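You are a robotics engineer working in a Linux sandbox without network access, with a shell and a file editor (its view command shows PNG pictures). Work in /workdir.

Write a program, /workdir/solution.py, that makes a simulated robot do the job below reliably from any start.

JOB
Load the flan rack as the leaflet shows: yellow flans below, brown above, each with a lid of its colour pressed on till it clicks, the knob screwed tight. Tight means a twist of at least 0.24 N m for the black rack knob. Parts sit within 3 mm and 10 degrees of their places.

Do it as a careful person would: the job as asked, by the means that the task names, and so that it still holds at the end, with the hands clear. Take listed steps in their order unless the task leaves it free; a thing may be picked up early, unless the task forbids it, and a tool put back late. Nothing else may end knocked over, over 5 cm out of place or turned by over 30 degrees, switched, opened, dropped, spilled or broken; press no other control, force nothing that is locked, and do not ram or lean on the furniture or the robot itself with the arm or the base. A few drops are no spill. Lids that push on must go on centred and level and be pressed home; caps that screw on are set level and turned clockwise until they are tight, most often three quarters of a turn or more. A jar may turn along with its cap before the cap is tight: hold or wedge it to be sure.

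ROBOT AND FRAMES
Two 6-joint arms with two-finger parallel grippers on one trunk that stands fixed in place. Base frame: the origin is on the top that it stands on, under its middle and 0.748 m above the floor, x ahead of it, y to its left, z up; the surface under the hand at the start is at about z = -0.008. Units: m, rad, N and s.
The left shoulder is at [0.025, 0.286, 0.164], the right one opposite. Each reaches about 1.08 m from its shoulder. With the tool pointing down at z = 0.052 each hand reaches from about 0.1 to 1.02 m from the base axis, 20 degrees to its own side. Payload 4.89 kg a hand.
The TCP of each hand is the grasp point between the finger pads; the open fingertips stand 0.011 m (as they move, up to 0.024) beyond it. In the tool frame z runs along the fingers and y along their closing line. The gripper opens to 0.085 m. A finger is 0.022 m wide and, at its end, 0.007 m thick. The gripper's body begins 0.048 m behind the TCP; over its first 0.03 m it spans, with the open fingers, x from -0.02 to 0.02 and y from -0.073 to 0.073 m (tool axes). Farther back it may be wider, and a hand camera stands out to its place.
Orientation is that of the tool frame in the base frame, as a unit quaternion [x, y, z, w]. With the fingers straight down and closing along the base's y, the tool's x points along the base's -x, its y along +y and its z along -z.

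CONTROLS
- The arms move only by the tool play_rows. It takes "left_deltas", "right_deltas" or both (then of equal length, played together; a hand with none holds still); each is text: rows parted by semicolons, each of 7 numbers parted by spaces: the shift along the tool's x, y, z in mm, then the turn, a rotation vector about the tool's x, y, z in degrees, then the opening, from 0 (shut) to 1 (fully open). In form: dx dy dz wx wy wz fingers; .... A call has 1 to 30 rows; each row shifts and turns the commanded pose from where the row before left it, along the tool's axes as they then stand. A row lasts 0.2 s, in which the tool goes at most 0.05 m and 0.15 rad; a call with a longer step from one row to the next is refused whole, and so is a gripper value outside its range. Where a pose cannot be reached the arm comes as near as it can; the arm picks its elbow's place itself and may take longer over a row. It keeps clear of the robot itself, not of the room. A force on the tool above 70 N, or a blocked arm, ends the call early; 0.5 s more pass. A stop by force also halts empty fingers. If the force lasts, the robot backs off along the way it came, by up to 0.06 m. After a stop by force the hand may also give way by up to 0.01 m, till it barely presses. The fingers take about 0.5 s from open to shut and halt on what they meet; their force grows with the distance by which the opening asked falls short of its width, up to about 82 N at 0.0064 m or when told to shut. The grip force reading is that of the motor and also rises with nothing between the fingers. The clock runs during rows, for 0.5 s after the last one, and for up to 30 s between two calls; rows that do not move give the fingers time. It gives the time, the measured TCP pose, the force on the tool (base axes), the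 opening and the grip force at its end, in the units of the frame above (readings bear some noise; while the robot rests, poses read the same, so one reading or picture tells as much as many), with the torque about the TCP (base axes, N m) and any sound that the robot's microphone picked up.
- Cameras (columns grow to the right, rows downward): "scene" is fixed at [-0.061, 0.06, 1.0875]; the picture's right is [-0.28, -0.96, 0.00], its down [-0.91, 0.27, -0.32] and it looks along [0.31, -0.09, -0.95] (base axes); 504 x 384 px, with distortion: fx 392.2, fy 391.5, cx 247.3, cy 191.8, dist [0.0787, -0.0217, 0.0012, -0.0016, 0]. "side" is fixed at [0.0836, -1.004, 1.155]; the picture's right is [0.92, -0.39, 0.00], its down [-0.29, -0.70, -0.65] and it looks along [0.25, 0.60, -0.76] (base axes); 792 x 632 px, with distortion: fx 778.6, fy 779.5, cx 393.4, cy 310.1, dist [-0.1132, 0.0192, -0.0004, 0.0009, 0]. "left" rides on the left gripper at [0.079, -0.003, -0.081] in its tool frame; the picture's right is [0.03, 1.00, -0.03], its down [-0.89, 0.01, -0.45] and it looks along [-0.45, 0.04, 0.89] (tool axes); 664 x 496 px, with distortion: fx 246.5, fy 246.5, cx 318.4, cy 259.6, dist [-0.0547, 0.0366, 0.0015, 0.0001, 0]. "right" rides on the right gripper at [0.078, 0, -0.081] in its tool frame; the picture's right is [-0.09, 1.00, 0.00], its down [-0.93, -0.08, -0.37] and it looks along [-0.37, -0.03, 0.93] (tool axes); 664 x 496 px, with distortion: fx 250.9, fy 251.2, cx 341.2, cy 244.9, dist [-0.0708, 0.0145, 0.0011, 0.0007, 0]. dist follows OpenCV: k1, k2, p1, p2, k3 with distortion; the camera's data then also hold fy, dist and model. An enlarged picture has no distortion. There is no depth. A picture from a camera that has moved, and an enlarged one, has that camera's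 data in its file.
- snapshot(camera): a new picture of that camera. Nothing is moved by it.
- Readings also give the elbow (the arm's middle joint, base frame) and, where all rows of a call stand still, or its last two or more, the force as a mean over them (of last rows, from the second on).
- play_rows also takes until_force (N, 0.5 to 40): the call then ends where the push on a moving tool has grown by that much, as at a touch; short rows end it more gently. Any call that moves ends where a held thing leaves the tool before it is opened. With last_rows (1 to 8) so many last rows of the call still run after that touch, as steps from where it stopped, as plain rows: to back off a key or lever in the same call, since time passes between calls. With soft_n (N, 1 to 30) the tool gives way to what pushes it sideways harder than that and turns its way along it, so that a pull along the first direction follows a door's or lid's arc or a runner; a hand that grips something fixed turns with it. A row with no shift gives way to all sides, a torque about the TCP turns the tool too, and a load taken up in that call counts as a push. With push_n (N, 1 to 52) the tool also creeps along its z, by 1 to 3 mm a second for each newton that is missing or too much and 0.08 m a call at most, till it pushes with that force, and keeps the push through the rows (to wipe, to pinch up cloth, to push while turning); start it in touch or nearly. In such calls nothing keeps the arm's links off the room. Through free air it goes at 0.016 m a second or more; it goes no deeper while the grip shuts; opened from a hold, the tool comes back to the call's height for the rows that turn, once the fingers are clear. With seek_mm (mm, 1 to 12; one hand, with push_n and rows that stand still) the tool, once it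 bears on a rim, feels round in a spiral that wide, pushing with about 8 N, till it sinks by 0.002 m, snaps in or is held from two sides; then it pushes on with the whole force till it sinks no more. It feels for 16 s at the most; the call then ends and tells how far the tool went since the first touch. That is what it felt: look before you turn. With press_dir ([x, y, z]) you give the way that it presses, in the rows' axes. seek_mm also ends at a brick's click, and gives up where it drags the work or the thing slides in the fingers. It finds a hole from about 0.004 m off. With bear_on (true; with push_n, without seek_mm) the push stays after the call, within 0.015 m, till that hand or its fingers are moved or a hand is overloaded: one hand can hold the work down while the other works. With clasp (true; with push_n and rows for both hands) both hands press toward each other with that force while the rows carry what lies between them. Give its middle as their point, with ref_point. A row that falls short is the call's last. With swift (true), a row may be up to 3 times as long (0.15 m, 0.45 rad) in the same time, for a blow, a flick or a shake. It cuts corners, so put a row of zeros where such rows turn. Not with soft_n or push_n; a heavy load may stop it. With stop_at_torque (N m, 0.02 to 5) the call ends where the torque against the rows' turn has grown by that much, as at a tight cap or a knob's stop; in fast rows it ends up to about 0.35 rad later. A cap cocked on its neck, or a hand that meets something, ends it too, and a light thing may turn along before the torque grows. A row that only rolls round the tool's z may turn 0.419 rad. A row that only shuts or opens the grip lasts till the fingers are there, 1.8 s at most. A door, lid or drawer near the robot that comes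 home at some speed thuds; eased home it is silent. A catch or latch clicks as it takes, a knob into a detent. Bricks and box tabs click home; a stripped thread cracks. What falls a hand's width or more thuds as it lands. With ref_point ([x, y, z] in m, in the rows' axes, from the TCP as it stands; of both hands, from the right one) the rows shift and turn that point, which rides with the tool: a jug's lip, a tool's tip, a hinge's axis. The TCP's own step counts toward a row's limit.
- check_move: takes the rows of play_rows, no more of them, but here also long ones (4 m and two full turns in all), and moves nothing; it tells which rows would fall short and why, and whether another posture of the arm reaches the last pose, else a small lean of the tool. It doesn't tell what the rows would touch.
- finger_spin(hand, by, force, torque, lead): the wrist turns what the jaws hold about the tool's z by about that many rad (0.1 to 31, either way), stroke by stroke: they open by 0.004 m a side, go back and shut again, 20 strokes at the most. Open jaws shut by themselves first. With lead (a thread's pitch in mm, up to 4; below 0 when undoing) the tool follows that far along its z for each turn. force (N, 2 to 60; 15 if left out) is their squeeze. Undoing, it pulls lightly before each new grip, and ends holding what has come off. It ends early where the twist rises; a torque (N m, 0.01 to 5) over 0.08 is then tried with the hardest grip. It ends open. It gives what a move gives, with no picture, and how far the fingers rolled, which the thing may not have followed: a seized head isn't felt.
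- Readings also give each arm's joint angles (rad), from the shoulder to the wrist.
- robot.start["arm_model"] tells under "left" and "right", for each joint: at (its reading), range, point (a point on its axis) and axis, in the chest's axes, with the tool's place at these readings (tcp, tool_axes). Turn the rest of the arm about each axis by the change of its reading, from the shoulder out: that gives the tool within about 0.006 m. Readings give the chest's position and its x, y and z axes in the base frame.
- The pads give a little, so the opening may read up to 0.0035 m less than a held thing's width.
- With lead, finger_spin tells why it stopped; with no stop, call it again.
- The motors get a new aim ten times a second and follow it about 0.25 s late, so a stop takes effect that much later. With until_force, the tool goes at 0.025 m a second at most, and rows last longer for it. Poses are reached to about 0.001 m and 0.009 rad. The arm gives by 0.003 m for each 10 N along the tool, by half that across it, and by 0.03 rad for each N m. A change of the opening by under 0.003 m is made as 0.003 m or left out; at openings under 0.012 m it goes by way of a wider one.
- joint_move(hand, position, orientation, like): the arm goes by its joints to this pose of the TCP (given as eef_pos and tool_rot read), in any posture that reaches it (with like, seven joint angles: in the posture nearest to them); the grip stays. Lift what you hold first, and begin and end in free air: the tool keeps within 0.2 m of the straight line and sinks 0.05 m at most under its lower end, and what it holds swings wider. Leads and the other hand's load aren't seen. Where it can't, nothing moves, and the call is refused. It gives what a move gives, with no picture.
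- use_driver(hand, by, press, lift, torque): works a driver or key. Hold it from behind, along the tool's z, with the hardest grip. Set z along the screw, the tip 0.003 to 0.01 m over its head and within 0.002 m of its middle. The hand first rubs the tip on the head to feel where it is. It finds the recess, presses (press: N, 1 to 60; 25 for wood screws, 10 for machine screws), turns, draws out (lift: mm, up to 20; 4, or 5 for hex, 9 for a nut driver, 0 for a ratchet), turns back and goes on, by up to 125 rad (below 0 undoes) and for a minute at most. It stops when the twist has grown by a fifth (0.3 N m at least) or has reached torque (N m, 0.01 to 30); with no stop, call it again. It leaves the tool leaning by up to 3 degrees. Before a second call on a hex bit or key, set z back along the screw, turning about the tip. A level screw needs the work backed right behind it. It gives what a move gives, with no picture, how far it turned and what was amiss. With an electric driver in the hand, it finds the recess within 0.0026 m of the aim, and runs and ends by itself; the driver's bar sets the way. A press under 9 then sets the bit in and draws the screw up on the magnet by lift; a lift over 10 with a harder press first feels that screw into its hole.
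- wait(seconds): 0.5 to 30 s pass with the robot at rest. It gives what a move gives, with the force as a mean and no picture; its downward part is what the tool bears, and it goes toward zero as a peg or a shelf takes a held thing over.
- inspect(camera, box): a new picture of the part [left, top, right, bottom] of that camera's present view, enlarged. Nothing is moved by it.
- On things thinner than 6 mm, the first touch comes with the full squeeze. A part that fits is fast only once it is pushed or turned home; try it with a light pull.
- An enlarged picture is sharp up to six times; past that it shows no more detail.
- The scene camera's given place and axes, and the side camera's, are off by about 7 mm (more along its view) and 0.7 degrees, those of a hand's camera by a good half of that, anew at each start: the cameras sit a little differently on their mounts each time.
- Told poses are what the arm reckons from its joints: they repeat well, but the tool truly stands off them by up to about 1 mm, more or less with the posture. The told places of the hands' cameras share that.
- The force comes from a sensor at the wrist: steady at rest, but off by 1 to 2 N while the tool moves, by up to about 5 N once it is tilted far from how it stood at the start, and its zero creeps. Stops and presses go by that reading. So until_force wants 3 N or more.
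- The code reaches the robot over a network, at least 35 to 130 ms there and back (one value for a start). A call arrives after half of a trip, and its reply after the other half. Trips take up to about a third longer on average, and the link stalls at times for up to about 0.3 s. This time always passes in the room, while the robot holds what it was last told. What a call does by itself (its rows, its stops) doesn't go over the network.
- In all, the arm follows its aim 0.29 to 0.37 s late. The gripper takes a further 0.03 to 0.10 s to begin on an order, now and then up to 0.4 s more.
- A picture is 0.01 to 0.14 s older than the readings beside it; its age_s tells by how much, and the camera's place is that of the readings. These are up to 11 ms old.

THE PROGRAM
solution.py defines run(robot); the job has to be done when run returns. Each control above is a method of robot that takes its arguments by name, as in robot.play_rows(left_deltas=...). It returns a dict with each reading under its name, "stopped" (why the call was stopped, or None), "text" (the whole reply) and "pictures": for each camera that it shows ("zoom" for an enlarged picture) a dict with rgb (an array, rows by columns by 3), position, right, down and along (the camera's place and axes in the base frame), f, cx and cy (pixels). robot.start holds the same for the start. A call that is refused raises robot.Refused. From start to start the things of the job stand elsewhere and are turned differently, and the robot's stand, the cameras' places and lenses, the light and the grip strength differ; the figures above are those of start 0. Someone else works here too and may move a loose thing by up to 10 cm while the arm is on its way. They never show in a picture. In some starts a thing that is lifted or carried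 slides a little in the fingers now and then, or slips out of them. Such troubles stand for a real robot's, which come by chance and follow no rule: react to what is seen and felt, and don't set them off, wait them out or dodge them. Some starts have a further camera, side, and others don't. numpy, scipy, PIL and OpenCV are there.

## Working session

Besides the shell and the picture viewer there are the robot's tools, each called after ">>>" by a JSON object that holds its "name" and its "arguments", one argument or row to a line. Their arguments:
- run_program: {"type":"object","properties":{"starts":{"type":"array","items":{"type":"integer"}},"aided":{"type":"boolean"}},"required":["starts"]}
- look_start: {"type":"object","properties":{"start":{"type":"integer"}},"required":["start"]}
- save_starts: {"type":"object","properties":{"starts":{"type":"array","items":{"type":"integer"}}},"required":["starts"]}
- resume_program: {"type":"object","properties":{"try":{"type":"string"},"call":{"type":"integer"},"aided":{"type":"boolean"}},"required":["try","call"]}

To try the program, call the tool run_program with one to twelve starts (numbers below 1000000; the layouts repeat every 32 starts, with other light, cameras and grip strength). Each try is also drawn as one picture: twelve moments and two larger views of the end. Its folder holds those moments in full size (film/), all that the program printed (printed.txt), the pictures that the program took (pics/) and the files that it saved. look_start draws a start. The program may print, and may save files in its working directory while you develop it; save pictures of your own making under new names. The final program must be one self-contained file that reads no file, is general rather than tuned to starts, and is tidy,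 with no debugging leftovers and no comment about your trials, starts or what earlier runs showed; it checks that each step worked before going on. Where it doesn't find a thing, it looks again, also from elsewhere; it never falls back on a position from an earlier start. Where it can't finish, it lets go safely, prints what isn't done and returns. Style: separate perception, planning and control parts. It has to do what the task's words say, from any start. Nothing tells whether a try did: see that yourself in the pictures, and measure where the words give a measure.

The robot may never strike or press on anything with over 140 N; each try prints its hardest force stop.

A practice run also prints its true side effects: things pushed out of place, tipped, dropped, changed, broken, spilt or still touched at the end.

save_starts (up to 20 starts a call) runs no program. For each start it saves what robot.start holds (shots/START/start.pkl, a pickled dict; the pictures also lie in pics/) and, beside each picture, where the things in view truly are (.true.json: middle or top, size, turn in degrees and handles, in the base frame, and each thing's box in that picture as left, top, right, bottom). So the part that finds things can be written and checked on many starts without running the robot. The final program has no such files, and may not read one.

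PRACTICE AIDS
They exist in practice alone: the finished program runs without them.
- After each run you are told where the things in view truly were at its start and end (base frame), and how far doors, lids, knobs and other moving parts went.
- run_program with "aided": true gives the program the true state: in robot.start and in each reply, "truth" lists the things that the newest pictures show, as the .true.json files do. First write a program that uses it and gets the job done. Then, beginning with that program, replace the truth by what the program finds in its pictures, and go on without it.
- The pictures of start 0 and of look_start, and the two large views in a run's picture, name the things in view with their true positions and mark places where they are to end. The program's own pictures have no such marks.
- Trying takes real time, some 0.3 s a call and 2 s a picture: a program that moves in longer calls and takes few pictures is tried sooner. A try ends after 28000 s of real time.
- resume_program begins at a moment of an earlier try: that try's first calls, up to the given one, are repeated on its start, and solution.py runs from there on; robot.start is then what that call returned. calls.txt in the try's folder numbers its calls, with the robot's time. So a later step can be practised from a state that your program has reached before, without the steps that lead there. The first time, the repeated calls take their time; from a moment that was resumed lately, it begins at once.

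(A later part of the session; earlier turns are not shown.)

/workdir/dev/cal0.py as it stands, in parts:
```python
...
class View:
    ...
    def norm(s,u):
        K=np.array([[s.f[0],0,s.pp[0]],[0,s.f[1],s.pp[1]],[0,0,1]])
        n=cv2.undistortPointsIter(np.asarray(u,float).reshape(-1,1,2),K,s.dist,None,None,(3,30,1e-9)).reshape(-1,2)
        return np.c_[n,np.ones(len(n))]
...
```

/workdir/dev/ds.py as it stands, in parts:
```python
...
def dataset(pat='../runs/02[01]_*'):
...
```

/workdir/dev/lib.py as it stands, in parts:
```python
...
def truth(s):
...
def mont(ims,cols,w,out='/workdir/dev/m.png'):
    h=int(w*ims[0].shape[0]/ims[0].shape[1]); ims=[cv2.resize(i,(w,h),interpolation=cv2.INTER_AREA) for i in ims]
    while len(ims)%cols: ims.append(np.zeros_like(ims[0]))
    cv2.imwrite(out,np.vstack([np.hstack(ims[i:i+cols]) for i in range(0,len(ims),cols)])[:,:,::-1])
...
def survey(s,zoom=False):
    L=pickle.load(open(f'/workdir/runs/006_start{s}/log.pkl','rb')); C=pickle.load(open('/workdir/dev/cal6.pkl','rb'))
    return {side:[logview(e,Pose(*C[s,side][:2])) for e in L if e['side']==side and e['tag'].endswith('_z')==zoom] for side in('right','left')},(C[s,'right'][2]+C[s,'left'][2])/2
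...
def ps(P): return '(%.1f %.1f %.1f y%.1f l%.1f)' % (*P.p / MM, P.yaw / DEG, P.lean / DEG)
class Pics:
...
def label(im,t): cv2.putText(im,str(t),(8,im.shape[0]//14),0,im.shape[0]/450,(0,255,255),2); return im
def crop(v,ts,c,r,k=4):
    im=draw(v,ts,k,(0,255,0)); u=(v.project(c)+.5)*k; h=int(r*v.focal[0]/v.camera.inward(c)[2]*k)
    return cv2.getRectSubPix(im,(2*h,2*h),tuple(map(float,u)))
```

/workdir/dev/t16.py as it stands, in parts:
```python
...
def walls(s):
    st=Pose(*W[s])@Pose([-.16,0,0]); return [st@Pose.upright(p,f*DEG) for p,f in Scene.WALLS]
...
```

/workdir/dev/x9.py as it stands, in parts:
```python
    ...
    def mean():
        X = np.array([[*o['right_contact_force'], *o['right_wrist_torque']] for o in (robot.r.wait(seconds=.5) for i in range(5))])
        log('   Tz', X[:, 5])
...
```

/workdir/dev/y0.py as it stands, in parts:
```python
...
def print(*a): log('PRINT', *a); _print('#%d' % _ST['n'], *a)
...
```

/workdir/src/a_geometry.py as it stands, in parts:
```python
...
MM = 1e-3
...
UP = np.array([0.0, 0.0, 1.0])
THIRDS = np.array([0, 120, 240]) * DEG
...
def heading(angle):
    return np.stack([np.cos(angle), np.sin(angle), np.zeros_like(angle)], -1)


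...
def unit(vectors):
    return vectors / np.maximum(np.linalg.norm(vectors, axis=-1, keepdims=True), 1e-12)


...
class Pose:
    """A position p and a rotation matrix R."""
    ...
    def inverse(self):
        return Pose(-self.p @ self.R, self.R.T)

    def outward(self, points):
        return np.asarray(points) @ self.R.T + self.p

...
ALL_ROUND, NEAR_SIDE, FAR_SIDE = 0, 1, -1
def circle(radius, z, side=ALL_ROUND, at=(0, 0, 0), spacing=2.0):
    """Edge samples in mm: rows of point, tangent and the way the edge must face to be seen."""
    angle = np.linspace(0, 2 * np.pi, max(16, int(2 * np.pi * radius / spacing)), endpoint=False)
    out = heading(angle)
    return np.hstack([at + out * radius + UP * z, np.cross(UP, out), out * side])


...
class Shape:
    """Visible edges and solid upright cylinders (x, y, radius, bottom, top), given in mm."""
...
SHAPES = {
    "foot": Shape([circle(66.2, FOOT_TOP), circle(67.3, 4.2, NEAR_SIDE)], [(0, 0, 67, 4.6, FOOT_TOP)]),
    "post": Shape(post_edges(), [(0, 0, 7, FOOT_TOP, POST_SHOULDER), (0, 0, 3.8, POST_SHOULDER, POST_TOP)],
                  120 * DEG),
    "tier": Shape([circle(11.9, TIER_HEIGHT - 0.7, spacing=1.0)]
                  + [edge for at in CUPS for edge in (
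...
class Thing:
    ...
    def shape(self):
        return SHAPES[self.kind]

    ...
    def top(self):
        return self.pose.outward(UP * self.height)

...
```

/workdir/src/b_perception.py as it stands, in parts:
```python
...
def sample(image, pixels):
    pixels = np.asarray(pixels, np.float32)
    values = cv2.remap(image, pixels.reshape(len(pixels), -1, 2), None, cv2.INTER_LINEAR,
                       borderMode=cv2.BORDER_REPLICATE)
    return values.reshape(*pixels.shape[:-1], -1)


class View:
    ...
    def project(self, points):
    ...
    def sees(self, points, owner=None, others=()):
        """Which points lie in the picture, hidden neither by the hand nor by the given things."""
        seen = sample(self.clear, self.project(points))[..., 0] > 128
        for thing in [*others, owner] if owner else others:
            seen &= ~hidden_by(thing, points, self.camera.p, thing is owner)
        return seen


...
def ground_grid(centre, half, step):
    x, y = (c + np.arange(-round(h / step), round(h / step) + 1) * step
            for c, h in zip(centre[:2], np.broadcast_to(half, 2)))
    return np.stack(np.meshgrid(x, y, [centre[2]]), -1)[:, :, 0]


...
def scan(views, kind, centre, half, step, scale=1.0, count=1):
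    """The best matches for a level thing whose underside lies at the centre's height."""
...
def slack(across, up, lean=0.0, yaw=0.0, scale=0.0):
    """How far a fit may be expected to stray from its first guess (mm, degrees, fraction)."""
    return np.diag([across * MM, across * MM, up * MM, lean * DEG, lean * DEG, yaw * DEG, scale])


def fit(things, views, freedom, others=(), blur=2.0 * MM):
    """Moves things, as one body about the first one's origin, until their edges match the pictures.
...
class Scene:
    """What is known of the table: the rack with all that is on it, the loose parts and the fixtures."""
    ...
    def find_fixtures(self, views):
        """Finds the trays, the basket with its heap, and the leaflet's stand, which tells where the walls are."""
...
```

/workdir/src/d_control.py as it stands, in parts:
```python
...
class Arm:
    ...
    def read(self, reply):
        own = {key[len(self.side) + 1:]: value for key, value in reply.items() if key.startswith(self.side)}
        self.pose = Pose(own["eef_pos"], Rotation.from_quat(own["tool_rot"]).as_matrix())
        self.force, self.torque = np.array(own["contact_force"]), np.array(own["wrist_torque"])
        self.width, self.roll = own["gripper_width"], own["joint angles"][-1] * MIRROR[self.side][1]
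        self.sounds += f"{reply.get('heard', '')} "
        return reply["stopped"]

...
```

```bash
cd /workdir/dev && cat ctx.sh sp.py; grep -n -B14 -A14 "pic 28 " ../runs/021_start11/dev.txt | cut -c1-200; grep -n -B10 -A12 "pic 65 " ../runs/021_start11/dev.txt | cut -c1-200; python sp.py 021_start11 '[27,28,64,65]' 2 600
```

```text
#!/bin/bash
# ctx.sh RUN_startS pattern nth before [after]
f=/workdir/runs/$1/dev.txt; n=$(grep -n "$2" $f | sed -n "${3}p" | cut -d: -f1); echo "--- $1"; sed -n "$((n>$4?n-$4:1)),$((n+${5:-0}))p" $f | sed -E 's/ T \[[^]]*\]//; s/ +/ /g; s/until_force/uf/; s/\((left|right) hand\)//' | cut -c1-${W:-170}
from lib import *
P=Pics(sys.argv[1]); idx=eval(sys.argv[2]) if sys.argv[2]!='all' else range(len(P)); cols=int(sys.argv[3]); w=int(sys.argv[4])
mont([label(draw(v,v.things if len(sys.argv)<6 else [],2,(0,255,0),v.things),v.index) for v in (P[i] for i in idx)],cols,w)
117-    grasp yellow flan left (342.8 389.3 46.8 y30.0 t0.0) op 63 cl 20.0 cost 2.0
118-#91 t184  left=15 (342.7 388.5 110.8 y30.0 t0.1) F [-0.1 -0.1 -0.2] T [ 0.05 -0.02 -0.01] w63.1 g0  
119-#92 pic 25 left f273
120-#93 pic 26 left f1098
121-    locate yellow flan (342.6 388.9 -3.7 y0.0 l0.0) moved [-0.18 -0.45 -0.19] dyaw 0.0 score 0.74
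122-    grasp yellow flan left (342.6 388.9 46.6 y30.0 t0.0) op 63 cl 20.0 cost 2.0
123-#94 t186  left=2 (342.7 388.5 110.8 y30.0 t0.1) F [-0.2 -0.2 -0.2] T [ 0.07 -0.05 -0.01] w63.1 g0  
124-#95 t190  left=14 until_force=5 (342.5 389.3 46.6 y30.0 t0.1) F [ 0.1 -0.2 -0.1] T [ 0.03 -0.01  0.  ] w63.1 g0  
125-#96 pic 27 left f798
126-    locate yellow flan (342.6 388.8 -3.6 y0.0 l0.0) moved [-0.04 -0.07  0.09] dyaw 0.0 score 0.75
127-    locate yellow flan (342.6 388.8 -3.6 y0.0 l0.0) moved [ 0.02  0.02 -0.03] dyaw 0.0 score 0.75
128-#97 t191  left=1 (342.6 389.2 46.7 y30.0 t0.1) F [ 0.  -0.1  0. ] T [ 0.03 -0.02  0.  ] w48.5 g19  
129-#98 t193  left=3 (342.3 389.4 61.3 y30.0 t0.1) F [-0.4  0.  -0.9] T [ 0.02 -0.05 -0.01] w48.5 g18  
130-#100 t200  left=30 (257.2 -6.0 136.6 y-109.9 t0.4) F [ 0.1 -0.2 -0.5] T [0.05 0.   0.01] w48.5 g18  
131:#101 pic 28 left f381
132-    locate yellow flan (257.2 -7.2 83.7 y-140.0 l2.9) moved [ 0.2  -1.23 -2.59] dyaw -0.0 score 0.74
133-    rack (278.5 30.4 -8.0 y1.2 l0.0) 0.58
134-#103 t206  left=24 (251.0 -9.7 139.0 y20.2 t3.3) F [-0.5  0.2 -0.5] T [-0.01 -0.09  0.01] w48.5 g17  
135-#104 pic 29 left f588
136-    locate yellow flan (253.0 -8.2 91.8 y-9.9 l2.9) moved [-1.35 -0.37  5.62] dyaw -0.0 score 0.85
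137-    rack (278.3 30.4 -8.0 y2.6 l0.0) 0.51
138-#106 t212  left=24 (259.3 -6.1 133.7 y-110.0 t0.7) F [ 0.   0.1 -0.3] T [ 0.01 -0.02  0.01] w48.5 g18  
139-#107 pic 30 left f375
140-    locate yellow flan (259.6 -5.8 86.5 y-140.0 l0.3) moved [0.1  0.68 0.05] dyaw -0.0 score 0.76
141-    rack (278.8 30.6 -8.1 y1.2 l0.0) 0.58
142-    place (258.4 -6.6 55.1 y-109.9 t0.4) op 63 cl 8.7 seat (258.7 -6.2 7.9 y-140.0 l0.0) held [ 0.88  0.21 47.18]
143-#108 t214  left=4 (258.7 -7.0 68.3 y-110.0 t0.7) F [ 0.  -0.1 -0.7] T [ 0.02 -0.02  0.01] w48.5 g18  
144-#109 t217  left=11 until_force=4 soft_n=1 (258.5 -6.6 53.5 y-110.0 t0.6) F [-0.3  0.1  0.4] T [ 0.01 -0.06  0.01] w48.5 g17 STOP<row 11 (left hand): touch ~> 
145-    lowered to -1.6
347-    locate brown flan (440.4 322.7 -4.1 y0.0 l0.7) moved [ 0.12  0.16 -0.67] dyaw 0.0 score 0.78
348-    grasp brown flan left (440.4 322.1 46.2 y-60.0 t0.7) op 63 cl 20.0 cost 1.4
349-#240 t455  left=2 (440.5 321.1 111.2 y-59.8 t0.5) F [-0.3 -0.3  0. ] T [ 0.04 -0.04  0.  ] w63.1 g0  
350-#241 t459  left=15 until_force=5 (440.3 321.2 46.6 y-59.8 t0.5) F [-0.1  0.  -0.2] T [ 0.   -0.01  0.01] w63.1 g0  
351-#242 pic 64 left f798
352-    locate brown flan (440.3 322.7 -3.8 y-0.1 l0.7) moved [-0.08 -0.04  0.34] dyaw -0.1 score 0.81
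353-    locate brown flan (440.2 322.9 -3.6 y-0.1 l0.7) moved [-0.11  0.18  0.15] dyaw -0.0 score 0.77
354-#243 t461  left=1 (440.3 321.2 46.9 y-59.8 t0.5) F [ 0.1  0.1 -0.5] T [-0.02  0.01  0.02] w48.5 g18  
355-#244 t462  left=3 (440.1 321.4 61.5 y-59.8 t0.5) F [ 0.  -0.2 -1.2] T [ 0.02 -0.01 -0.01] w48.5 g18  
356-#246 t469  left=26 (257.6 -6.9 188.1 y-79.9 t0.1) F [ 0.  -0.1 -1. ] T [ 0.03 -0.02  0.01] w48.5 g17  
357:#247 pic 65 left f374
358-    locate brown flan (257.6 -6.6 141.0 y-20.1 l0.4) moved [-0.33 -0.79  3.4 ] dyaw -0.0 score 0.80
359-    rack (278.9 32.1 -8.3 y1.9 l0.0) 0.52
360-    place (258.1 -6.7 107.4 y-89.8 t0.5) op 63 cl 14.1 seat (258.5 -6.5 60.2 y-30.0 l0.0) held [ 0.38  0.03 47.14]
361-#248 t471  left=4 (257.4 -6.4 120.2 y-89.9 t0.6) F [ 0.1 -0.2 -1. ] T [0.04 0.02 0.02] w48.5 g17  
362-#249 t474  left=10 until_force=4 soft_n=1 (257.6 -6.6 106.1 y-89.8 t0.6) F [ 0.2 -0.4  0.4] T [ 0.07 -0.05  0.02] w48.5 g16 STOP<row 10 (left hand): touch ~> 
363-    lowered to -1.3
364-#250 t475  left=1 (257.6 -6.5 106.0 y-89.8 t0.6) F [-0.1 -0.3 -0.6] T [ 0.04 -0.04  0.02] w63.1 g0  
365-#251 t476  left=3 (257.6 -6.6 156.1 y-89.8 t0.6) F [ 0.2  0.1 -0.7] T [-0.03  0.01 -0.02] w63.1 g0  
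366-#252 pic 66 left f1021
367-    locate brown flan (258.3 -7.5 58.0 y-30.1 l1.9) moved [ 0.18 -1.26 -0.99] dyaw -0.0 score 0.80
368-    grasp brown flan left (373.5 169.7 47.6 y-90.0 t0.0) op 63 cl 20.0 cost 1.7
369-== PICK brown flan left (373.5 169.7 -2.7 y0.0 l0.0) cpu 90
```

View /workdir/dev/m.png

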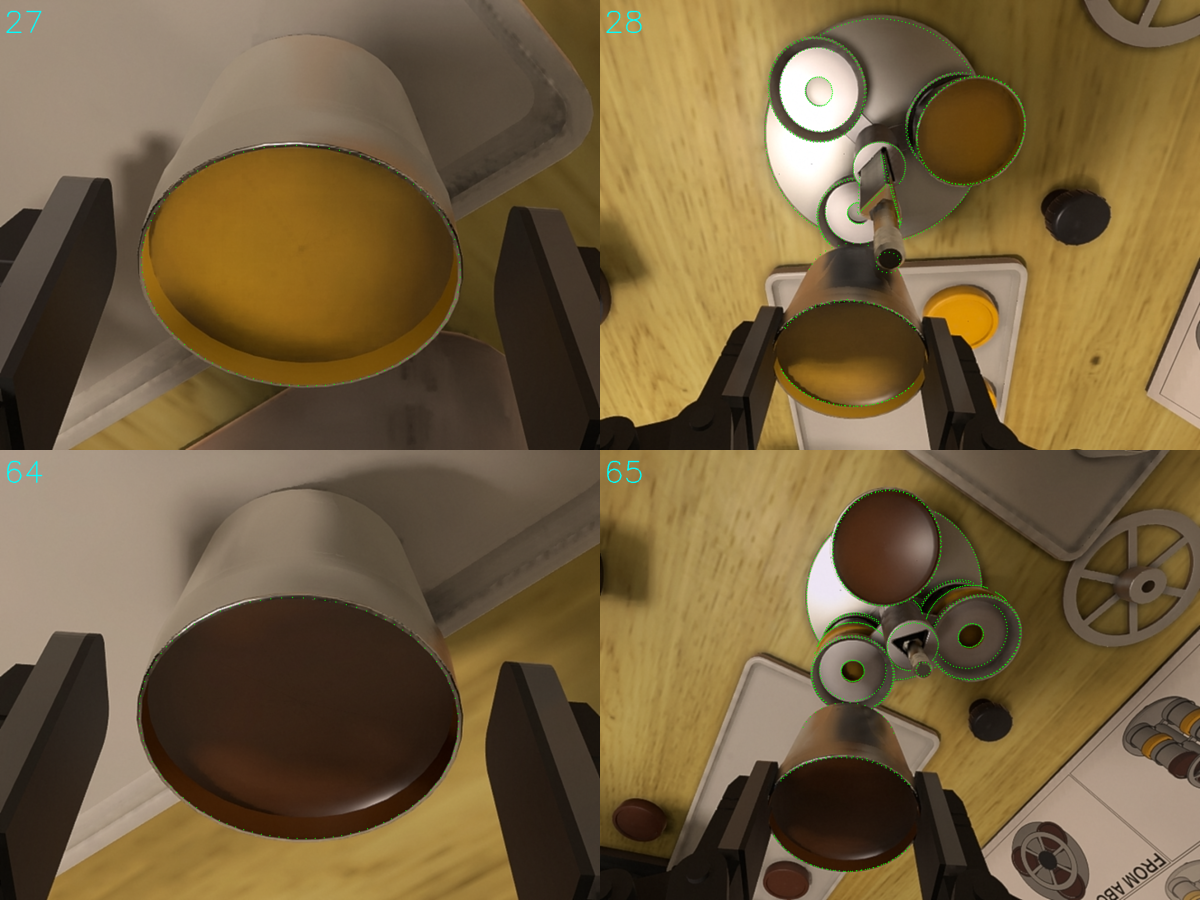

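```bash
cd /workdir/dev && cat > t22.py <<'E'
from ds import *
import collections
R=collections.defaultdict(list)
for s,t,a,b,c in dataset():
    if t.tilt>1 or t.kind!='flan': continue
    fb,=fit([t],[b],slack(2,.01,0,3,.02),blur=1.5*MM)
    best=[]
    for z in np.arange(30,39.5,.25):
        r=24.0-(41.4-z)*0.1
        e=circle(r,z,FAR_SIDE); P=fb.pose.outward(e[:,:3]*MM*fb.scale); ok=unit((b.camera.p-P)*[1,1,0]); ok=(ok*(e[:,6:]@fb.pose.R.T)).sum(1)>.6
        g=np.linalg.norm(sample(b.tones,b.project(P[ok]+UP*.5*MM))-sample(b.tones,b.project(P[ok]-UP*.5*MM)),axis=1)
        best.append((np.median(g),z))
    R[s].append('%s%.1f'%(t.colour[0],max(best)[1]))
for s in R: print(s,*R[s])
E
python t22.py
```

```text
0 y38.0 y37.8 y38.0 b38.0 b38.0 b38.0
6 y37.8 y37.8 b37.8 b38.0
1 y37.8 y35.8 y37.8 b38.2 b38.0 b38.0
10 y38.0 y38.0 y38.0
11 y37.8 y37.8 y38.0 b37.8 b38.0 b37.8
12 y37.8 y35.5 y37.8 b37.8 b37.8 b37.8
13 y38.0 y38.0 y37.8 b38.2 b38.0 b37.8
2 y37.8 y37.8 y37.8 b37.8 b37.8 b38.0
3 y37.8 y38.0 y37.5 b38.0 b37.8
4 y37.8 y37.8 y38.0
5 y37.8 y38.0 y38.0 b38.5 b38.0 b37.8
7 y38.2 y37.8 y38.0 b38.0
8 y38.2 y38.0 y37.8
9 y39.2
```

```bash
cd /workdir/dev && cat > t23.py <<'E'
from ds import *
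D=[d for d in dataset() if d[1].tilt<1]
M={
'tier':(lambda p:[circle(p[0],p[1],spacing=1.)]+[e for at in heading(THIRDS)*p[2] for e in (circle(p[3],p[4],at=at,spacing=1.),circle(p[5],p[4],FAR_SIDE,at),circle(p[6],p[7],at=at),circle(p[8],p[9],at=at))],[11.9,53.1,44.4,7.5,3.8,21.6,25.3,12.4,26.2,11.5]),
'flan':(lambda p:[circle(p[0],p[1],spacing=1.5),circle(p[2],p[3]),circle(p[4],.5,NEAR_SIDE,spacing=3.),circle(p[5],p[6],FAR_SIDE)],[24.35,41.4,24.7,41.1,20.5,23.65,37.9]),
}
k=sys.argv[1]; mk,p=M[k]; p=np.array(p,float); S=[d for d in D if d[1].kind==k][::(1 if k=='tier' else 2)]; old=SHAPES[k]
def ev(p):
    SHAPES[k]=Shape(mk(p),old.solids/MM,old.period)
    return np.mean([fit([t],[a,b],slack(2,.3,0,3,.001),blur=1*MM)[0].score for s,t,a,b,c in S])
cur=ev(p); print(cur)
for d in (.4,.2,.2):
    for i in range(len(p)):
        for sg in (1,-1):
            q=p.copy(); q[i]+=sg*d; v=ev(q)
            if v>cur+2e-4: p,cur=q,v; break
    print(p,cur,flush=True)
E
(timeout 570 python t23.py tier > t23a.txt &  timeout 570 python t23.py flan > t23b.txt; wait); cat t23a.txt t23b.txt
```

```text
0.6799981683498563
[24.35 41.4  24.3  41.5  20.9  24.05 37.5 ] 0.7707559235458191
[24.35 41.4  24.3  41.3  20.7  24.05 37.5 ] 0.7731029884986411
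[24.15 41.4  24.3  41.3  20.7  24.05 37.3 ] 0.7880270791087088
```

```bash
cd /workdir/dev && cat > t24.py <<'E'
from lib import *
for s in range(32):
    T=truth(s); z=np.mean([t.pose.p[2]-(6*MM if t.kind=='flan' else 0) for t in T if t.kind!='lid' and t.score<1])
    o=['%s %.1f z%.1f'%(t,t.score,(t.pose.p[2]-z)/MM) for t in T if t.score>0.6 or abs(t.pose.p[2]-z-(6*MM if t.kind in('flan','lid') else 0))>1.5*MM]
    if o: print(s,o)
E
python t24.py
```

```text
0 ['brown lid 0.0 z0.0']
3 ['brown lid 0.0 z0.0']
5 ['yellow lid 0.0 z0.6']
6 ['brown flan 11.0 z3.0']
7 ['brown lid 0.0 z0.0']
8 ['yellow lid 0.0 z0.0']
9 ['yellow lid 0.0 z0.6']
10 ['brown lid 9.0 z5.6']
11 ['brown lid 0.0 z0.0']
12 ['yellow lid 9.0 z4.0']
13 ['brown lid 0.0 z0.0']
14 ['yellow lid 7.0 z5.0', 'yellow lid 0.0 z12.0', 'brown lid 0.0 z12.0']
15 ['brown lid 0.0 z-0.6']
16 ['yellow flan 11.0 z4.0']
17 ['brown flan 0.0 z11.3', 'brown flan 13.0 z2.3', 'brown lid 0.0 z11.3']
18 ['yellow lid 8.0 z4.0']
19 ['brown lid 0.0 z-0.6']
20 ['yellow lid 0.0 z0.0']
21 ['brown flan 13.0 z3.0', 'brown lid 0.0 z0.0']
23 ['brown lid 8.0 z5.0']
24 ['brown lid 9.0 z6.0', 'brown lid 8.0 z6.0']
26 ['yellow lid 0.0 z0.0']
27 ['yellow lid 0.0 z-0.0']
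28 ['brown lid 0.0 z-0.0']
31 ['brown lid 6.0 z5.6']
```

```bash
cd /workdir/dev && ls ../runs | grep 006; cat > t25.py <<'E'
from lib import *
ims=[]
for s in (14,17):
    T=truth(s); z=np.mean([t.pose.p[2]-(6*MM if t.kind=='flan' else 0) for t in T if t.kind!='lid' and t.score<1])
    for t in T:
        if t.pose.p[2]-z>9*MM or t.score>1:
            print(s,t,t.pose.p/MM)
            if s==17:
                V,_=survey(s); V=V['left']+V['right']; V=[v for v in V if v.sees(t.top[None])[0]]
                V=sorted(V,key=lambda v:np.linalg.norm(v.camera.p-t.top))[:4]
                ims+=[crop(v,[],t.top,.06) for v in V]
mont(ims,4,300)
E
python t25.py
```

```text
006_start0
006_start11
006_start15
006_start17
006_start19
006_start21
006_start24
006_start29
006_start3
006_start6
14 yellow lid [ 276. -395.   -1.]
14 yellow lid [ 325. -150.    6.]
14 brown lid [ 355. -397.    6.]
17 brown flan [350. 356.   4.]
17 brown flan [210. 107.  -5.]
17 brown lid [ 242. -418.    4.]
```

View /workdir/dev/m.png

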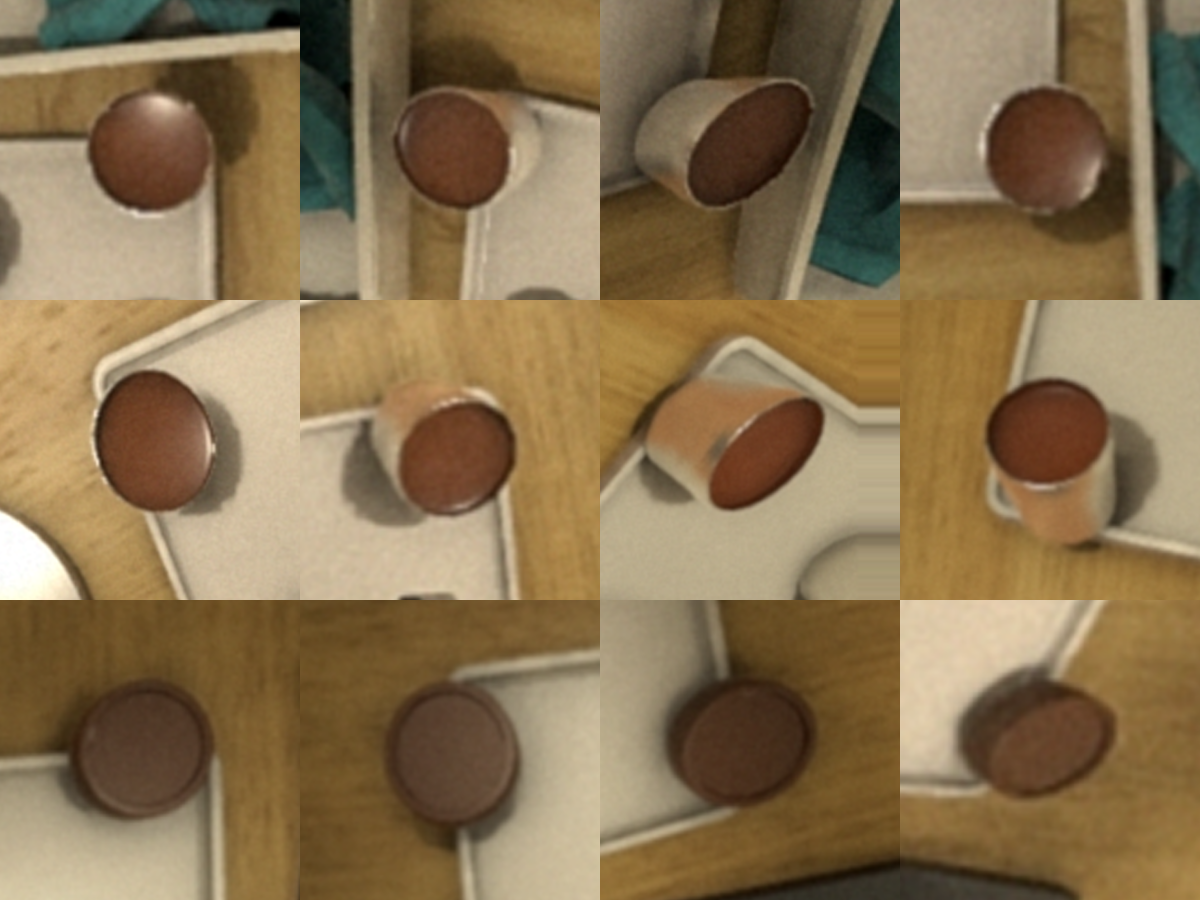

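```bash
cd /workdir/dev && grep -n -E "^    rack|PRINT" ../runs/021_start3/dev.txt | cut -c1-90 | awk 'NR%1==0' | sed -E 's/ +/ /g' | tr '\n' ';' | cut -c1-3000; echo; for s in 1 2 12 5 11; do echo "start $s: $(grep -h -o -E "push_n=[0-9]+ .*snap" ../runs/021_start$s/dev.txt | cut -d' ' -f1 | tr '\n' ' ')"; done; for s in 1 2 12; do grep -E "push_n=25|finger_spin" ../runs/021_start$s/dev.txt | sed -E 's/.*(finger_spin|push_n=25)[^(]*\([^ ]+ [^ ]+ ([^ ]+) (y[^ ]+).* T \[ *[^ ]+ +[^ ]+ +([^]]+)\].*/\1 \2 \3 \4/' | tr '\n' ';'; echo; done
```

```text
77: rack (285.3 -62.9 -0.1 y12.0 l0.0) 0.89;108: rack (285.3 -62.3 -0.1 y12.0 l0.0) 0.63;137: rack (285.5 -62.4 -0.1 y12.3 l0.0) 0.65;164: rack (285.8 -62.0 -0.1 y12.1 l0.0) 0.59;195: rack (286.4 -62.3 -0.1 y11.8 l0.0) 0.62;231: rack (287.5 -61.4 -0.2 y10.9 l0.0) 0.49;266: rack (287.8 -60.3 -0.3 y10.5 l0.0) 0.54;301: rack (288.3 -61.4 -0.4 y11.1 l0.0) 0.64;332: rack (286.6 -61.1 -0.4 y11.2 l0.0) 0.62;341:PRINT Setback: the brown flan does not sit in its seat;364: rack (287.6 -61.2 -0.6 y11.5 l0.0) 0.60;408:PRINT Setback: the jaws did not close on the brown flan alone;430: rack (287.5 -61.2 -0.7 y11.4 l0.0) 0.60;469:PRINT Setback: the jaws did not close on the brown flan alone;491: rack (287.6 -61.3 -0.8 y11.5 l0.0) 0.61;532: rack (287.1 -61.2 -0.7 y10.6 l0.0) 0.48;544:PRINT Setback: the brown flan is not where it was;570: rack (280.4 -60.2 -0.7 y14.5 l0.0) 0.60;610: rack (279.9 -59.8 -0.6 y14.7 l0.0) 0.46;622:PRINT Setback: the brown flan is not where it was;648: rack (274.8 -57.5 -0.7 y12.4 l0.0) 0.60;688: rack (274.4 -57.2 -0.6 y12.5 l0.0) 0.47;700:PRINT Setback: the brown flan is not where it was;726: rack (268.5 -56.1 -0.7 y10.4 l0.0) 0.61;766: rack (268.4 -55.7 -0.6 y10.4 l0.0) 0.48;778:PRINT Setback: the brown flan is not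 where it was;804: rack (259.7 -55.9 -0.6 y10.5 l0.0) 0.42;844: rack (256.4 -57.4 -0.5 y8.2 l0.0) 0.47;856:PRINT Setback: the brown flan is not where it was;882: rack (248.6 -56.7 -0.5 y10.9 l0.0) 0.39;922:PRINT Setback: the rack is not where it was;948: rack (241.3 -55.5 -0.5 y11.1 l0.0) 0.47;991:PRINT Setback: the jaws did not close on the brown flan alone;1013: rack (238.6 -58.2 -0.6 y6.0 l0.0) 0.62;1053: rack (238.3 -57.9 -0.6 y5.9 l0.0) 0.50;1065:PRINT Setback: the brown flan is not where it was;1091: rack (230.4 -55.4 -0.6 y3.4 l0.0) 0.62;1131: rack (230.3 -54.9 -0.5 y3.3 l0.0) 0.50;1143:PRINT Setback: the brown flan is not where it was;1169: rack (224.6 -51.4 -0.6 y2.0 l0.0) 0.62;1209: rack (224.4 -51.0 -0.6 y1.9 l0.0) 0.50;1221:PRINT Setback: the brown flan is not where it was;1247: rack (216.2 -51.6 -0.6 y4.3 l0.0) 0.62;1287: rack (216.0 -51.3 -0.5 y4.2 l0.0) 0.50;1299:PRINT Setback: the brown flan is not where it was;1305:PRINT Not done: brown flan not on the rack; brown lid not on the rack; guard not on t;

start 1: push_n=20 push_n=20 push_n=20 push_n=20 push_n=20 
start 2: push_n=20 push_n=20 push_n=20 push_n=20 push_n=20 push_n=8 
start 12: push_n=32 push_n=32 push_n=32 push_n=20 push_n=42 push_n=42 
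start 5: push_n=20 push_n=20 
start 11: push_n=20 push_n=20 push_n=32 push_n=32 
finger_spin 171.5 y-111.6 0.  ;finger_spin 166.2 y-112.0 -0.01;finger_spin 165.0 y37.9 -0.02;push_n=25 164.4 y57.8 -0.02;push_n=25 164.4 y52.2 0.13;push_n=25 164.3 y45.9 0.17;push_n=25 164.3 y40.2 0.31;push_n=25 164.2 y34.5 0.34;push_n=25 163.1 y28.5 0.34;push_n=25 162.0 y22.5 0.32;push_n=25 161.3 y16.7 0.53;push_n=25 160.9 y10.7 0.65;
finger_spin 176.7 y-113.7 0.  ;finger_spin 174.6 y-113.4 0.03;finger_spin 174.0 y72.6 0.  ;push_n=25 174.2 y56.6 0.01;push_n=25 174.2 y50.8 0.14;push_n=25 174.1 y44.9 0.22;push_n=25 174.1 y39.2 0.32;push_n=25 174.1 y33.5 0.44;push_n=25 173.9 y27.7 0.54;push_n=25 173.4 y21.7 0.55;
finger_spin 170.6 y166.9 0.01;finger_spin 166.3 y-101.0 0.  ;push_n=25 167.5 y-62.0 0.03;push_n=25 167.5 y-67.7 0.12;push_n=25 167.4 y-73.5 0.19;push_n=25 167.4 y-79.4 0.26;push_n=25 167.4 y-85.1 0.36;push_n=25 167.4 y-91.0 0.37;push_n=25 167.4 y-96.6 0.5 ;push_n=25 167.3 y-102.3 0.68;
```

```bash
cd /workdir/dev && python t20.py | cut -c1-260; grep -h -B3 -E "lowered to ([2-9][0-9]|1[0-9][0-9])" ../runs/02[01]_*/dev.txt | grep -E "until_force=(10|6)" | cut -c1-220 | head
```

```text
[ 11.54  65.55  15.69  69.23  49.34 103.23 119.38] [0.45 0.38 0.45 0.53 0.4  0.5  0.56]
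 0 sc 1.024 stock -0.010 post -0.008 table -0.4 footz +1.7 xy +0.2 -0.4 yaw +1.1 tl0.3 fl-0.2 fr-0.6 fl-0.3 lr0.4 lr0.3 lr0.2 tr-0.7 fl-0.7 fl-0.9 fl-0.8 lr-0.4 lr-0.3 lr-0.6 gr-0.9 kr-0.3
 6 sc 1.010 stock -0.009 post +0.002 table -0.2 footz +0.5 xy +0.2 -0.4 yaw -1.0 tr0.5 fl-0.6 fl-0.2 fl-0.5 lr0.8 lr0.9 lr1.0 fl-0.0 fl-0.4 lr0.1 lr0.4 ll0.8 gr-0.5 kl-2.0
 1 sc 1.007 stock -0.006 post +0.002 table -0.3 footz +0.6 xy +0.8 +0.3 yaw -0.3 tl1.7 fl-0.1 fl-0.4 fl-0.3 lr0.6 lr1.1 lr3.8 tr-0.0 fl-0.1 fl0.0 fl-0.3 lr0.5 lr0.3 lr3.9/-3.2 gl-0.4 kr-0.9
10 sc 0.978 stock -0.009 post -0.002 table +0.1 footz +0.6 xy +0.1 +0.2 yaw +0.7 tl0.0 fl-0.4 fl-0.5 fl-0.5 lr0.6/2.3 lr11.7/11.5 lr0.6
11 sc 0.986 stock -0.009 post -0.004 table -0.4 footz +1.1 xy +0.0 +0.7 yaw +0.1 tr-0.4 fl-0.1 fl-2.8 fl-0.2 lr0.9 lr0.8 ll0.6 tl-0.3 fl-0.8 fl-3.4 fl-0.6 lr3.0/-2.7 lr-0.2/-1.0 lr9.5/9.1
12 sc 0.978 stock +0.019 post +0.004 table +0.3 footz +0.8 xy +0.0 -1.0 yaw +2.1 tl-0.6 fl-0.9 fl-0.7 fl-0.6 lr0.5 lr0.9 tr-0.2 fl-1.1 fl-0.6 fl-0.3 lr-0.3 lr0.0 lr0.2 gr-0.5 kl-3.1
13 sc 1.017 stock -0.010 post -0.003 table -0.6 footz +0.7 xy -0.4 -0.6 yaw +1.3 tl2.3 fl-0.4 fl-0.5 fl-0.3 lr0.8 lr0.8 lr0.5 tr-0.4 fl-0.4 fl-0.6 fl13.4/12.3
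 2 sc 1.031 stock -0.005 post +0.001 table +0.8 footz +1.0 xy -0.1 +0.2 yaw -2.2 tr-0.1 fl-0.4 fr-0.3 fl-0.1 lr0.8 lr0.4 lr0.5 tl0.8 fl0.4 fl0.0 fl-0.1 lr0.5 lr0.3 lr0.2/-0.8 gl-0.7 kr-2.2
 3 sc 0.986 stock -0.004 post +0.000 table +0.4 footz +0.9 xy +0.0 -0.4 yaw +0.0 tl-0.0 fr0.3 fl-0.1 fl-0.2 lr1.3 lr1.2 lr1.3 tr-0.1 fl0.0 fr11.1/10.9
 4 sc 1.007 stock -0.002 post -0.003 table -0.6 footz +1.2 xy -0.5 +0.6 yaw -1.4 tr-0.3 fl-0.6 fl-0.1 fl19.1/18.8
 5 sc 1.000 stock -0.009 post +0.003 table +0.2 footz +0.5 xy +0.1 -1.3 yaw -0.7 tl0.0 fr-0.3 fl0.2 fl0.1 lr0.8 lr1.1/-1.3 lr1.0 tr-0.2 fl-0.5 fl0.3 fl0.1 lr1.2 lr4.9/-1.2 lr0.6
 7 sc 1.014 stock -0.003 post +0.006 table +0.1 footz -0.9 xy +1.7 +0.9 yaw +2.9 tl0.0 fl0.6 fr-0.0 fl1.3 lr6.9/-0.3 lr0.5 lr0.8 tr-0.0 fl0.2
 8 sc 0.978 stock -0.008 post -0.004 table +1.0 footz +1.8 xy -0.1 -0.1 yaw -0.4 tr0.1 fl-0.1 fr-0.3 fl0.1 lr0.6 lr0.6/0.4 lr6.8/0.5
 9 sc 1.017 stock -0.005 post +0.002 table -1.3 footz +0.0 xy +0.4 -1.4 yaw +1.0 tr-0.5 fl0.2
```

```bash
cd /workdir/dev && for r in 021_start1 021_start2 021_start12 020_start6; do W=210 ./ctx.sh $r "push_n=4 " 1 2 6 | grep -v pic; done
```

```text
--- 021_start1
#357 t626 right=9 uf=4 soft_n=1 (312.4 -17.2 173.8 y109.7 t0.8) F [-1.3 0.7 -0.9] w34.6 g28 STOP<row 7 : touch ~> 
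 lowered to -0.4
#358 t631 right=22 push_n=4 soft_n=2 (313.0 -18.7 173.2 y-66.2 t0.2) F [-1.7 -1. 3.1] w34.6 g28 
#359 t632 right=6 uf=3 (313.0 -18.7 173.3 y-66.2 t0.2) F [-1. -0.4 -2.1] w34.6 g28 STOP<row 6 : touch ~> 
#360 t634 right=1 (313.0 -18.7 173.3 y-66.2 t0.2) F [-0.6 0. -1.4] w49.9 g0 
#361 t635 right=3 (312.6 -18.9 223.2 y-66.2 t0.2) F [ 0. -0.9 -1. ] w49.9 g0 
 locate knob (312.7 -17.6 137.7 y-176.0 l0.6) moved [-0.06 0.13 -0.02] dyaw 0.0 score 0.83
#364 t640 right=21 (313.0 -17.6 212.5 y57.7 t0.1) F [-0.3 -0.7 -0.5] w49.9 g0 
--- 021_start2
#376 t677 right=9 uf=4 soft_n=1 (267.2 -107.1 182.3 y0.3 t0.0) F [-1. -2.3 0.7] w35.5 g19 STOP<row 8 : touch ~> 
 lowered to -2.2
#377 t681 right=16 push_n=4 soft_n=2 (268.4 -106.7 182.0 y-127.5 t0.1) F [-0.6 -1.5 5.8] w35.5 g19 
#378 t683 right=6 uf=3 (268.4 -106.7 182.0 y-127.5 t0.1) F [ 0.5 0.3 -0.1] w35.5 g19 STOP<row 4 : touch ~> 
#379 t684 right=1 (268.4 -106.7 181.9 y-127.5 t0.1) F [-0.1 0.1 0.1] w51.1 g0 
#380 t685 right=4 (268.0 -106.7 231.6 y-127.5 t0.1) F [ 0.2 0.1 -0.7] w51.1 g0 
 locate knob (268.6 -106.6 146.1 y-127.9 l0.0) moved [0.04 0.58 0.01] dyaw 0.0 score 0.81
#383 t692 right=28 (268.1 -106.4 220.9 y56.3 t0.1) F [-0.1 0.1 0.4] w51.1 g0 
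--- 021_start12
#372 t660 left=8 uf=4 soft_n=1 (282.9 5.6 174.8 y0.1 t0.2) F [-2.3 0.4 -0.1] w34.1 g46 STOP<row 8 : touch ~> 
 lowered to -3.5
#373 t666 left=22 push_n=4 soft_n=2 (283.1 5.4 174.1 y-175.8 t0.2) F [-1.1 0. 2.4] w34.1 g46 
#374 t667 left=6 uf=3 (283.1 5.4 174.1 y-175.8 t0.2) F [-0.3 -0.7 -0.5] w34.1 g46 STOP<row 5 : touch ~> 
#375 t668 left=1 (283.1 5.3 174.1 y-175.8 t0.2) F [-0.1 -0.7 -0.3] w49.3 g0 
#376 t670 left=4 (283.5 5.4 224.4 y-175.8 t0.2) F [ 0. -1.1 -1.2] w49.3 g0 
 locate knob (283.2 5.8 136.9 y-175.9 l0.0) moved [0.16 0.01 0.06] dyaw 0.0 score 0.83
#379 t675 left=20 (283.8 5.1 212.0 y-61.8 t0.1) F [ 0. -0.9 -0.5] w49.3 g1 
--- 020_start6
#414 t748 left=9 uf=4 soft_n=1 (260.0 10.3 179.1 y-160.1 t0.2) F [-0.1 -2. -5.7] w34.0 g44 STOP<row 8 : touch ~> head pan, tilt: [-0.012, 1.063] | stops so far: 1 {'head pan, tilt': [-0.012, 1.063], 'stops so f
 lowered to -2.4
#415 t750 left=30 push_n=4 soft_n=2 (259.5 10.0 179.1 y137.3 t0.1) F [2.2 2.2 3.7] w34.0 g44 head pan, tilt: [-0.012, 1.063] | stops so far: 1 {'head pan, tilt': [-0.012, 1.063], 'stops so far': 1}
#416 play_rows {'left_deltas': 4, 'push_n': 4, 'soft_n': 2} REFUSED row 1 steps farther than a row can; nothing moved
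PRINT Setback: row 1 steps farther than a row can; nothing moved
PRINT Setback: the left arm finds no clear way
PRINT Setback: the left arm finds no clear way
PRINT Setback: the left arm finds no clear way
PRINT Setback: the left arm finds no clear way
```

```bash
cd /workdir/dev && export OMP_NUM_THREADS=1 OPENBLAS_NUM_THREADS=1 && cat >> lib.py <<'E'
def surveys(pat='/workdir/runs/02[01]_*'):
    for f in sorted(glob.glob(pat)):
        s=int(re.search(r'start(\d+)',f)[1]); P=Pics(f.split('/')[-1]); z=float(re.search(r'STOCK table (\S+)',open(f+'/dev.txt').read())[1])*MM
        yield s,[P[i] for i in range(10)],z
    if '02[01]' in pat:
        for s in (15,17,19,21,24,29):
            V,z=survey(s); yield s,V['right']+V['left'],z
def ortho(V,z,step=2*MM,c=(0.38,0),half=(.42,.8)):
    g=ground_grid(np.array([*c,z]),half,step); best=np.zeros(g.shape[:2]); im=np.zeros((*g.shape[:2],3),np.uint8)
    for v in V:
        w=unit(v.camera.p-g)[...,2]*v.sees(g); k=w>best; im[k]=sample(v.rgb,v.project(g))[k]; best=np.maximum(best,w)
    return g,im
E
cat > t26.py <<'E'
from lib import *
ims=[]
for s,V,z in surveys():
    S=Scene(); S.table=z; S.find_fixtures(V); st=S.walls[0]@Pose([-.165,0,0])
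    b=scan(V,'basket',S.middle,(.38,.75),4*MM,count=2)
    print(s,ps(st),*[ps(st.inverse()@x.pose)+'%.2f'%x.score for x in b],len(S.trays))
    g,im=ortho(V,z)
    for p in S.fixtures[S.fixtures[:,2]<.06]:
        u=((p-g[0,0])[:2]/2/MM).astype(int); cv2.circle(im,tuple(map(int,u)),0,(255,0,0),-1)
    ims.append(label(np.ascontiguousarray(im.transpose(1,0,2)[::-1,::-1]),s))
mont(ims,4,480)
E
python t26.py
```

```text
0 (482.1 -58.6 -8.3 y6.9 l0.0) (-107.8 495.0 -0.1 y0.1 l0.0)0.85 (-200.6 -243.2 -0.1 y93.0 l0.0)0.56 2
6 (476.2 -54.7 -4.1 y-13.9 l0.0) (-99.9 517.8 -0.1 y-178.8 l0.0)0.61 (-310.5 453.2 -0.1 y95.2 l0.0)0.51 2
1 (549.1 4.1 -9.2 y5.7 l0.0) (-123.6 506.6 -0.1 y1.3 l0.0)0.69 (-215.1 -252.0 -0.1 y96.5 l0.0)0.51 2
10 (499.4 -5.4 -1.4 y-11.5 l0.0) (-113.6 480.3 -0.1 y-178.9 l0.0)0.65 (-217.7 210.1 -0.1 y88.2 l0.0)0.48 2
11 (493.6 -31.9 -9.3 y-13.3 l0.0) (-110.3 512.2 -0.1 y-179.5 l0.0)0.67 (-201.5 289.3 -0.1 y85.3 l0.0)0.51 2
12 (512.1 -35.7 -2.6 y-8.1 l0.0) (-105.2 514.0 -0.1 y180.0 l0.0)0.68 (-199.4 -218.4 -0.1 y94.0 l0.0)0.47 2
13 (521.7 19.6 -4.5 y-8.9 l0.0) (-120.9 503.8 -0.1 y-179.2 l0.0)0.70 (-210.2 -246.9 -0.1 y101.8 l0.0)0.59 2
2 (515.2 -137.6 -2.1 y-8.0 l0.0) (-121.5 493.5 -0.1 y179.9 l0.0)0.85 (-221.9 261.1 -0.1 y91.7 l0.0)0.59 2
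3 (526.6 -89.1 -0.5 y-1.4 l0.0) (-138.6 506.0 -0.1 y3.7 l0.0)0.81 (-220.7 256.0 -0.1 y91.9 l0.0)0.60 2
4 (521.4 21.0 -1.5 y-11.5 l0.0) (-109.9 495.0 -0.1 y178.7 l0.0)0.56 (-213.2 -264.6 -0.1 y90.4 l0.0)0.49 2
5 (519.6 -4.6 -0.3 y7.7 l0.0) (-107.2 519.6 -0.1 y-0.7 l0.0)0.77 (-213.2 -237.1 -0.1 y82.9 l0.0)0.57 2
7 (538.8 21.6 -6.8 y10.6 l0.0) (-119.6 505.2 -0.1 y1.0 l0.0)0.77 (-215.5 254.6 -0.1 y84.6 l0.0)0.54 2
8 (514.3 12.3 0.1 y13.7 l0.0) (-86.4 498.5 -0.1 y-2.1 l0.0)0.74 (-194.8 257.3 -0.1 y83.8 l0.0)0.61 2
9 (555.0 14.3 -1.9 y-8.3 l0.0) (-114.2 514.6 -0.0 y-179.8 l0.0)0.60 (-219.4 293.2 -0.0 y87.2 l0.0)0.58 2
15 (517.7 -28.5 -1.8 y-7.0 l0.0) (-95.5 504.7 -0.1 y-178.8 l0.0)0.75 (-203.4 265.9 -0.1 y85.9 l0.0)0.59 2
17 (501.8 -18.0 -8.6 y3.4 l0.0) (-115.4 513.8 -0.1 y-1.1 l0.0)0.82 (-197.1 286.2 -0.1 y87.2 l0.0)0.62 2
19 (526.8 -43.2 -2.5 y-0.2 l0.0) (-140.4 510.8 -0.1 y2.5 l0.0)0.84 (-223.6 254.5 -0.1 y95.4 l0.0)0.61 2
21 (526.2 -27.4 -8.2 y-8.8 l0.0) (-111.6 496.1 -0.1 y-179.3 l0.0)0.68 (-190.3 -248.8 -0.1 y92.4 l0.0)0.58 2
24 (522.8 -133.4 -7.7 y-7.9 l0.0) (-121.0 501.5 -0.1 y179.8 l0.0)0.82 (-385.8 488.9 -0.1 y-177.9 l0.0)0.55 2
29 (503.4 -123.8 -1.9 y-4.9 l0.0) (-107.0 500.5 -0.1 y-178.5 l0.0)0.89 (-203.0 -246.6 -0.1 y83.9 l0.0)0.60 2
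```

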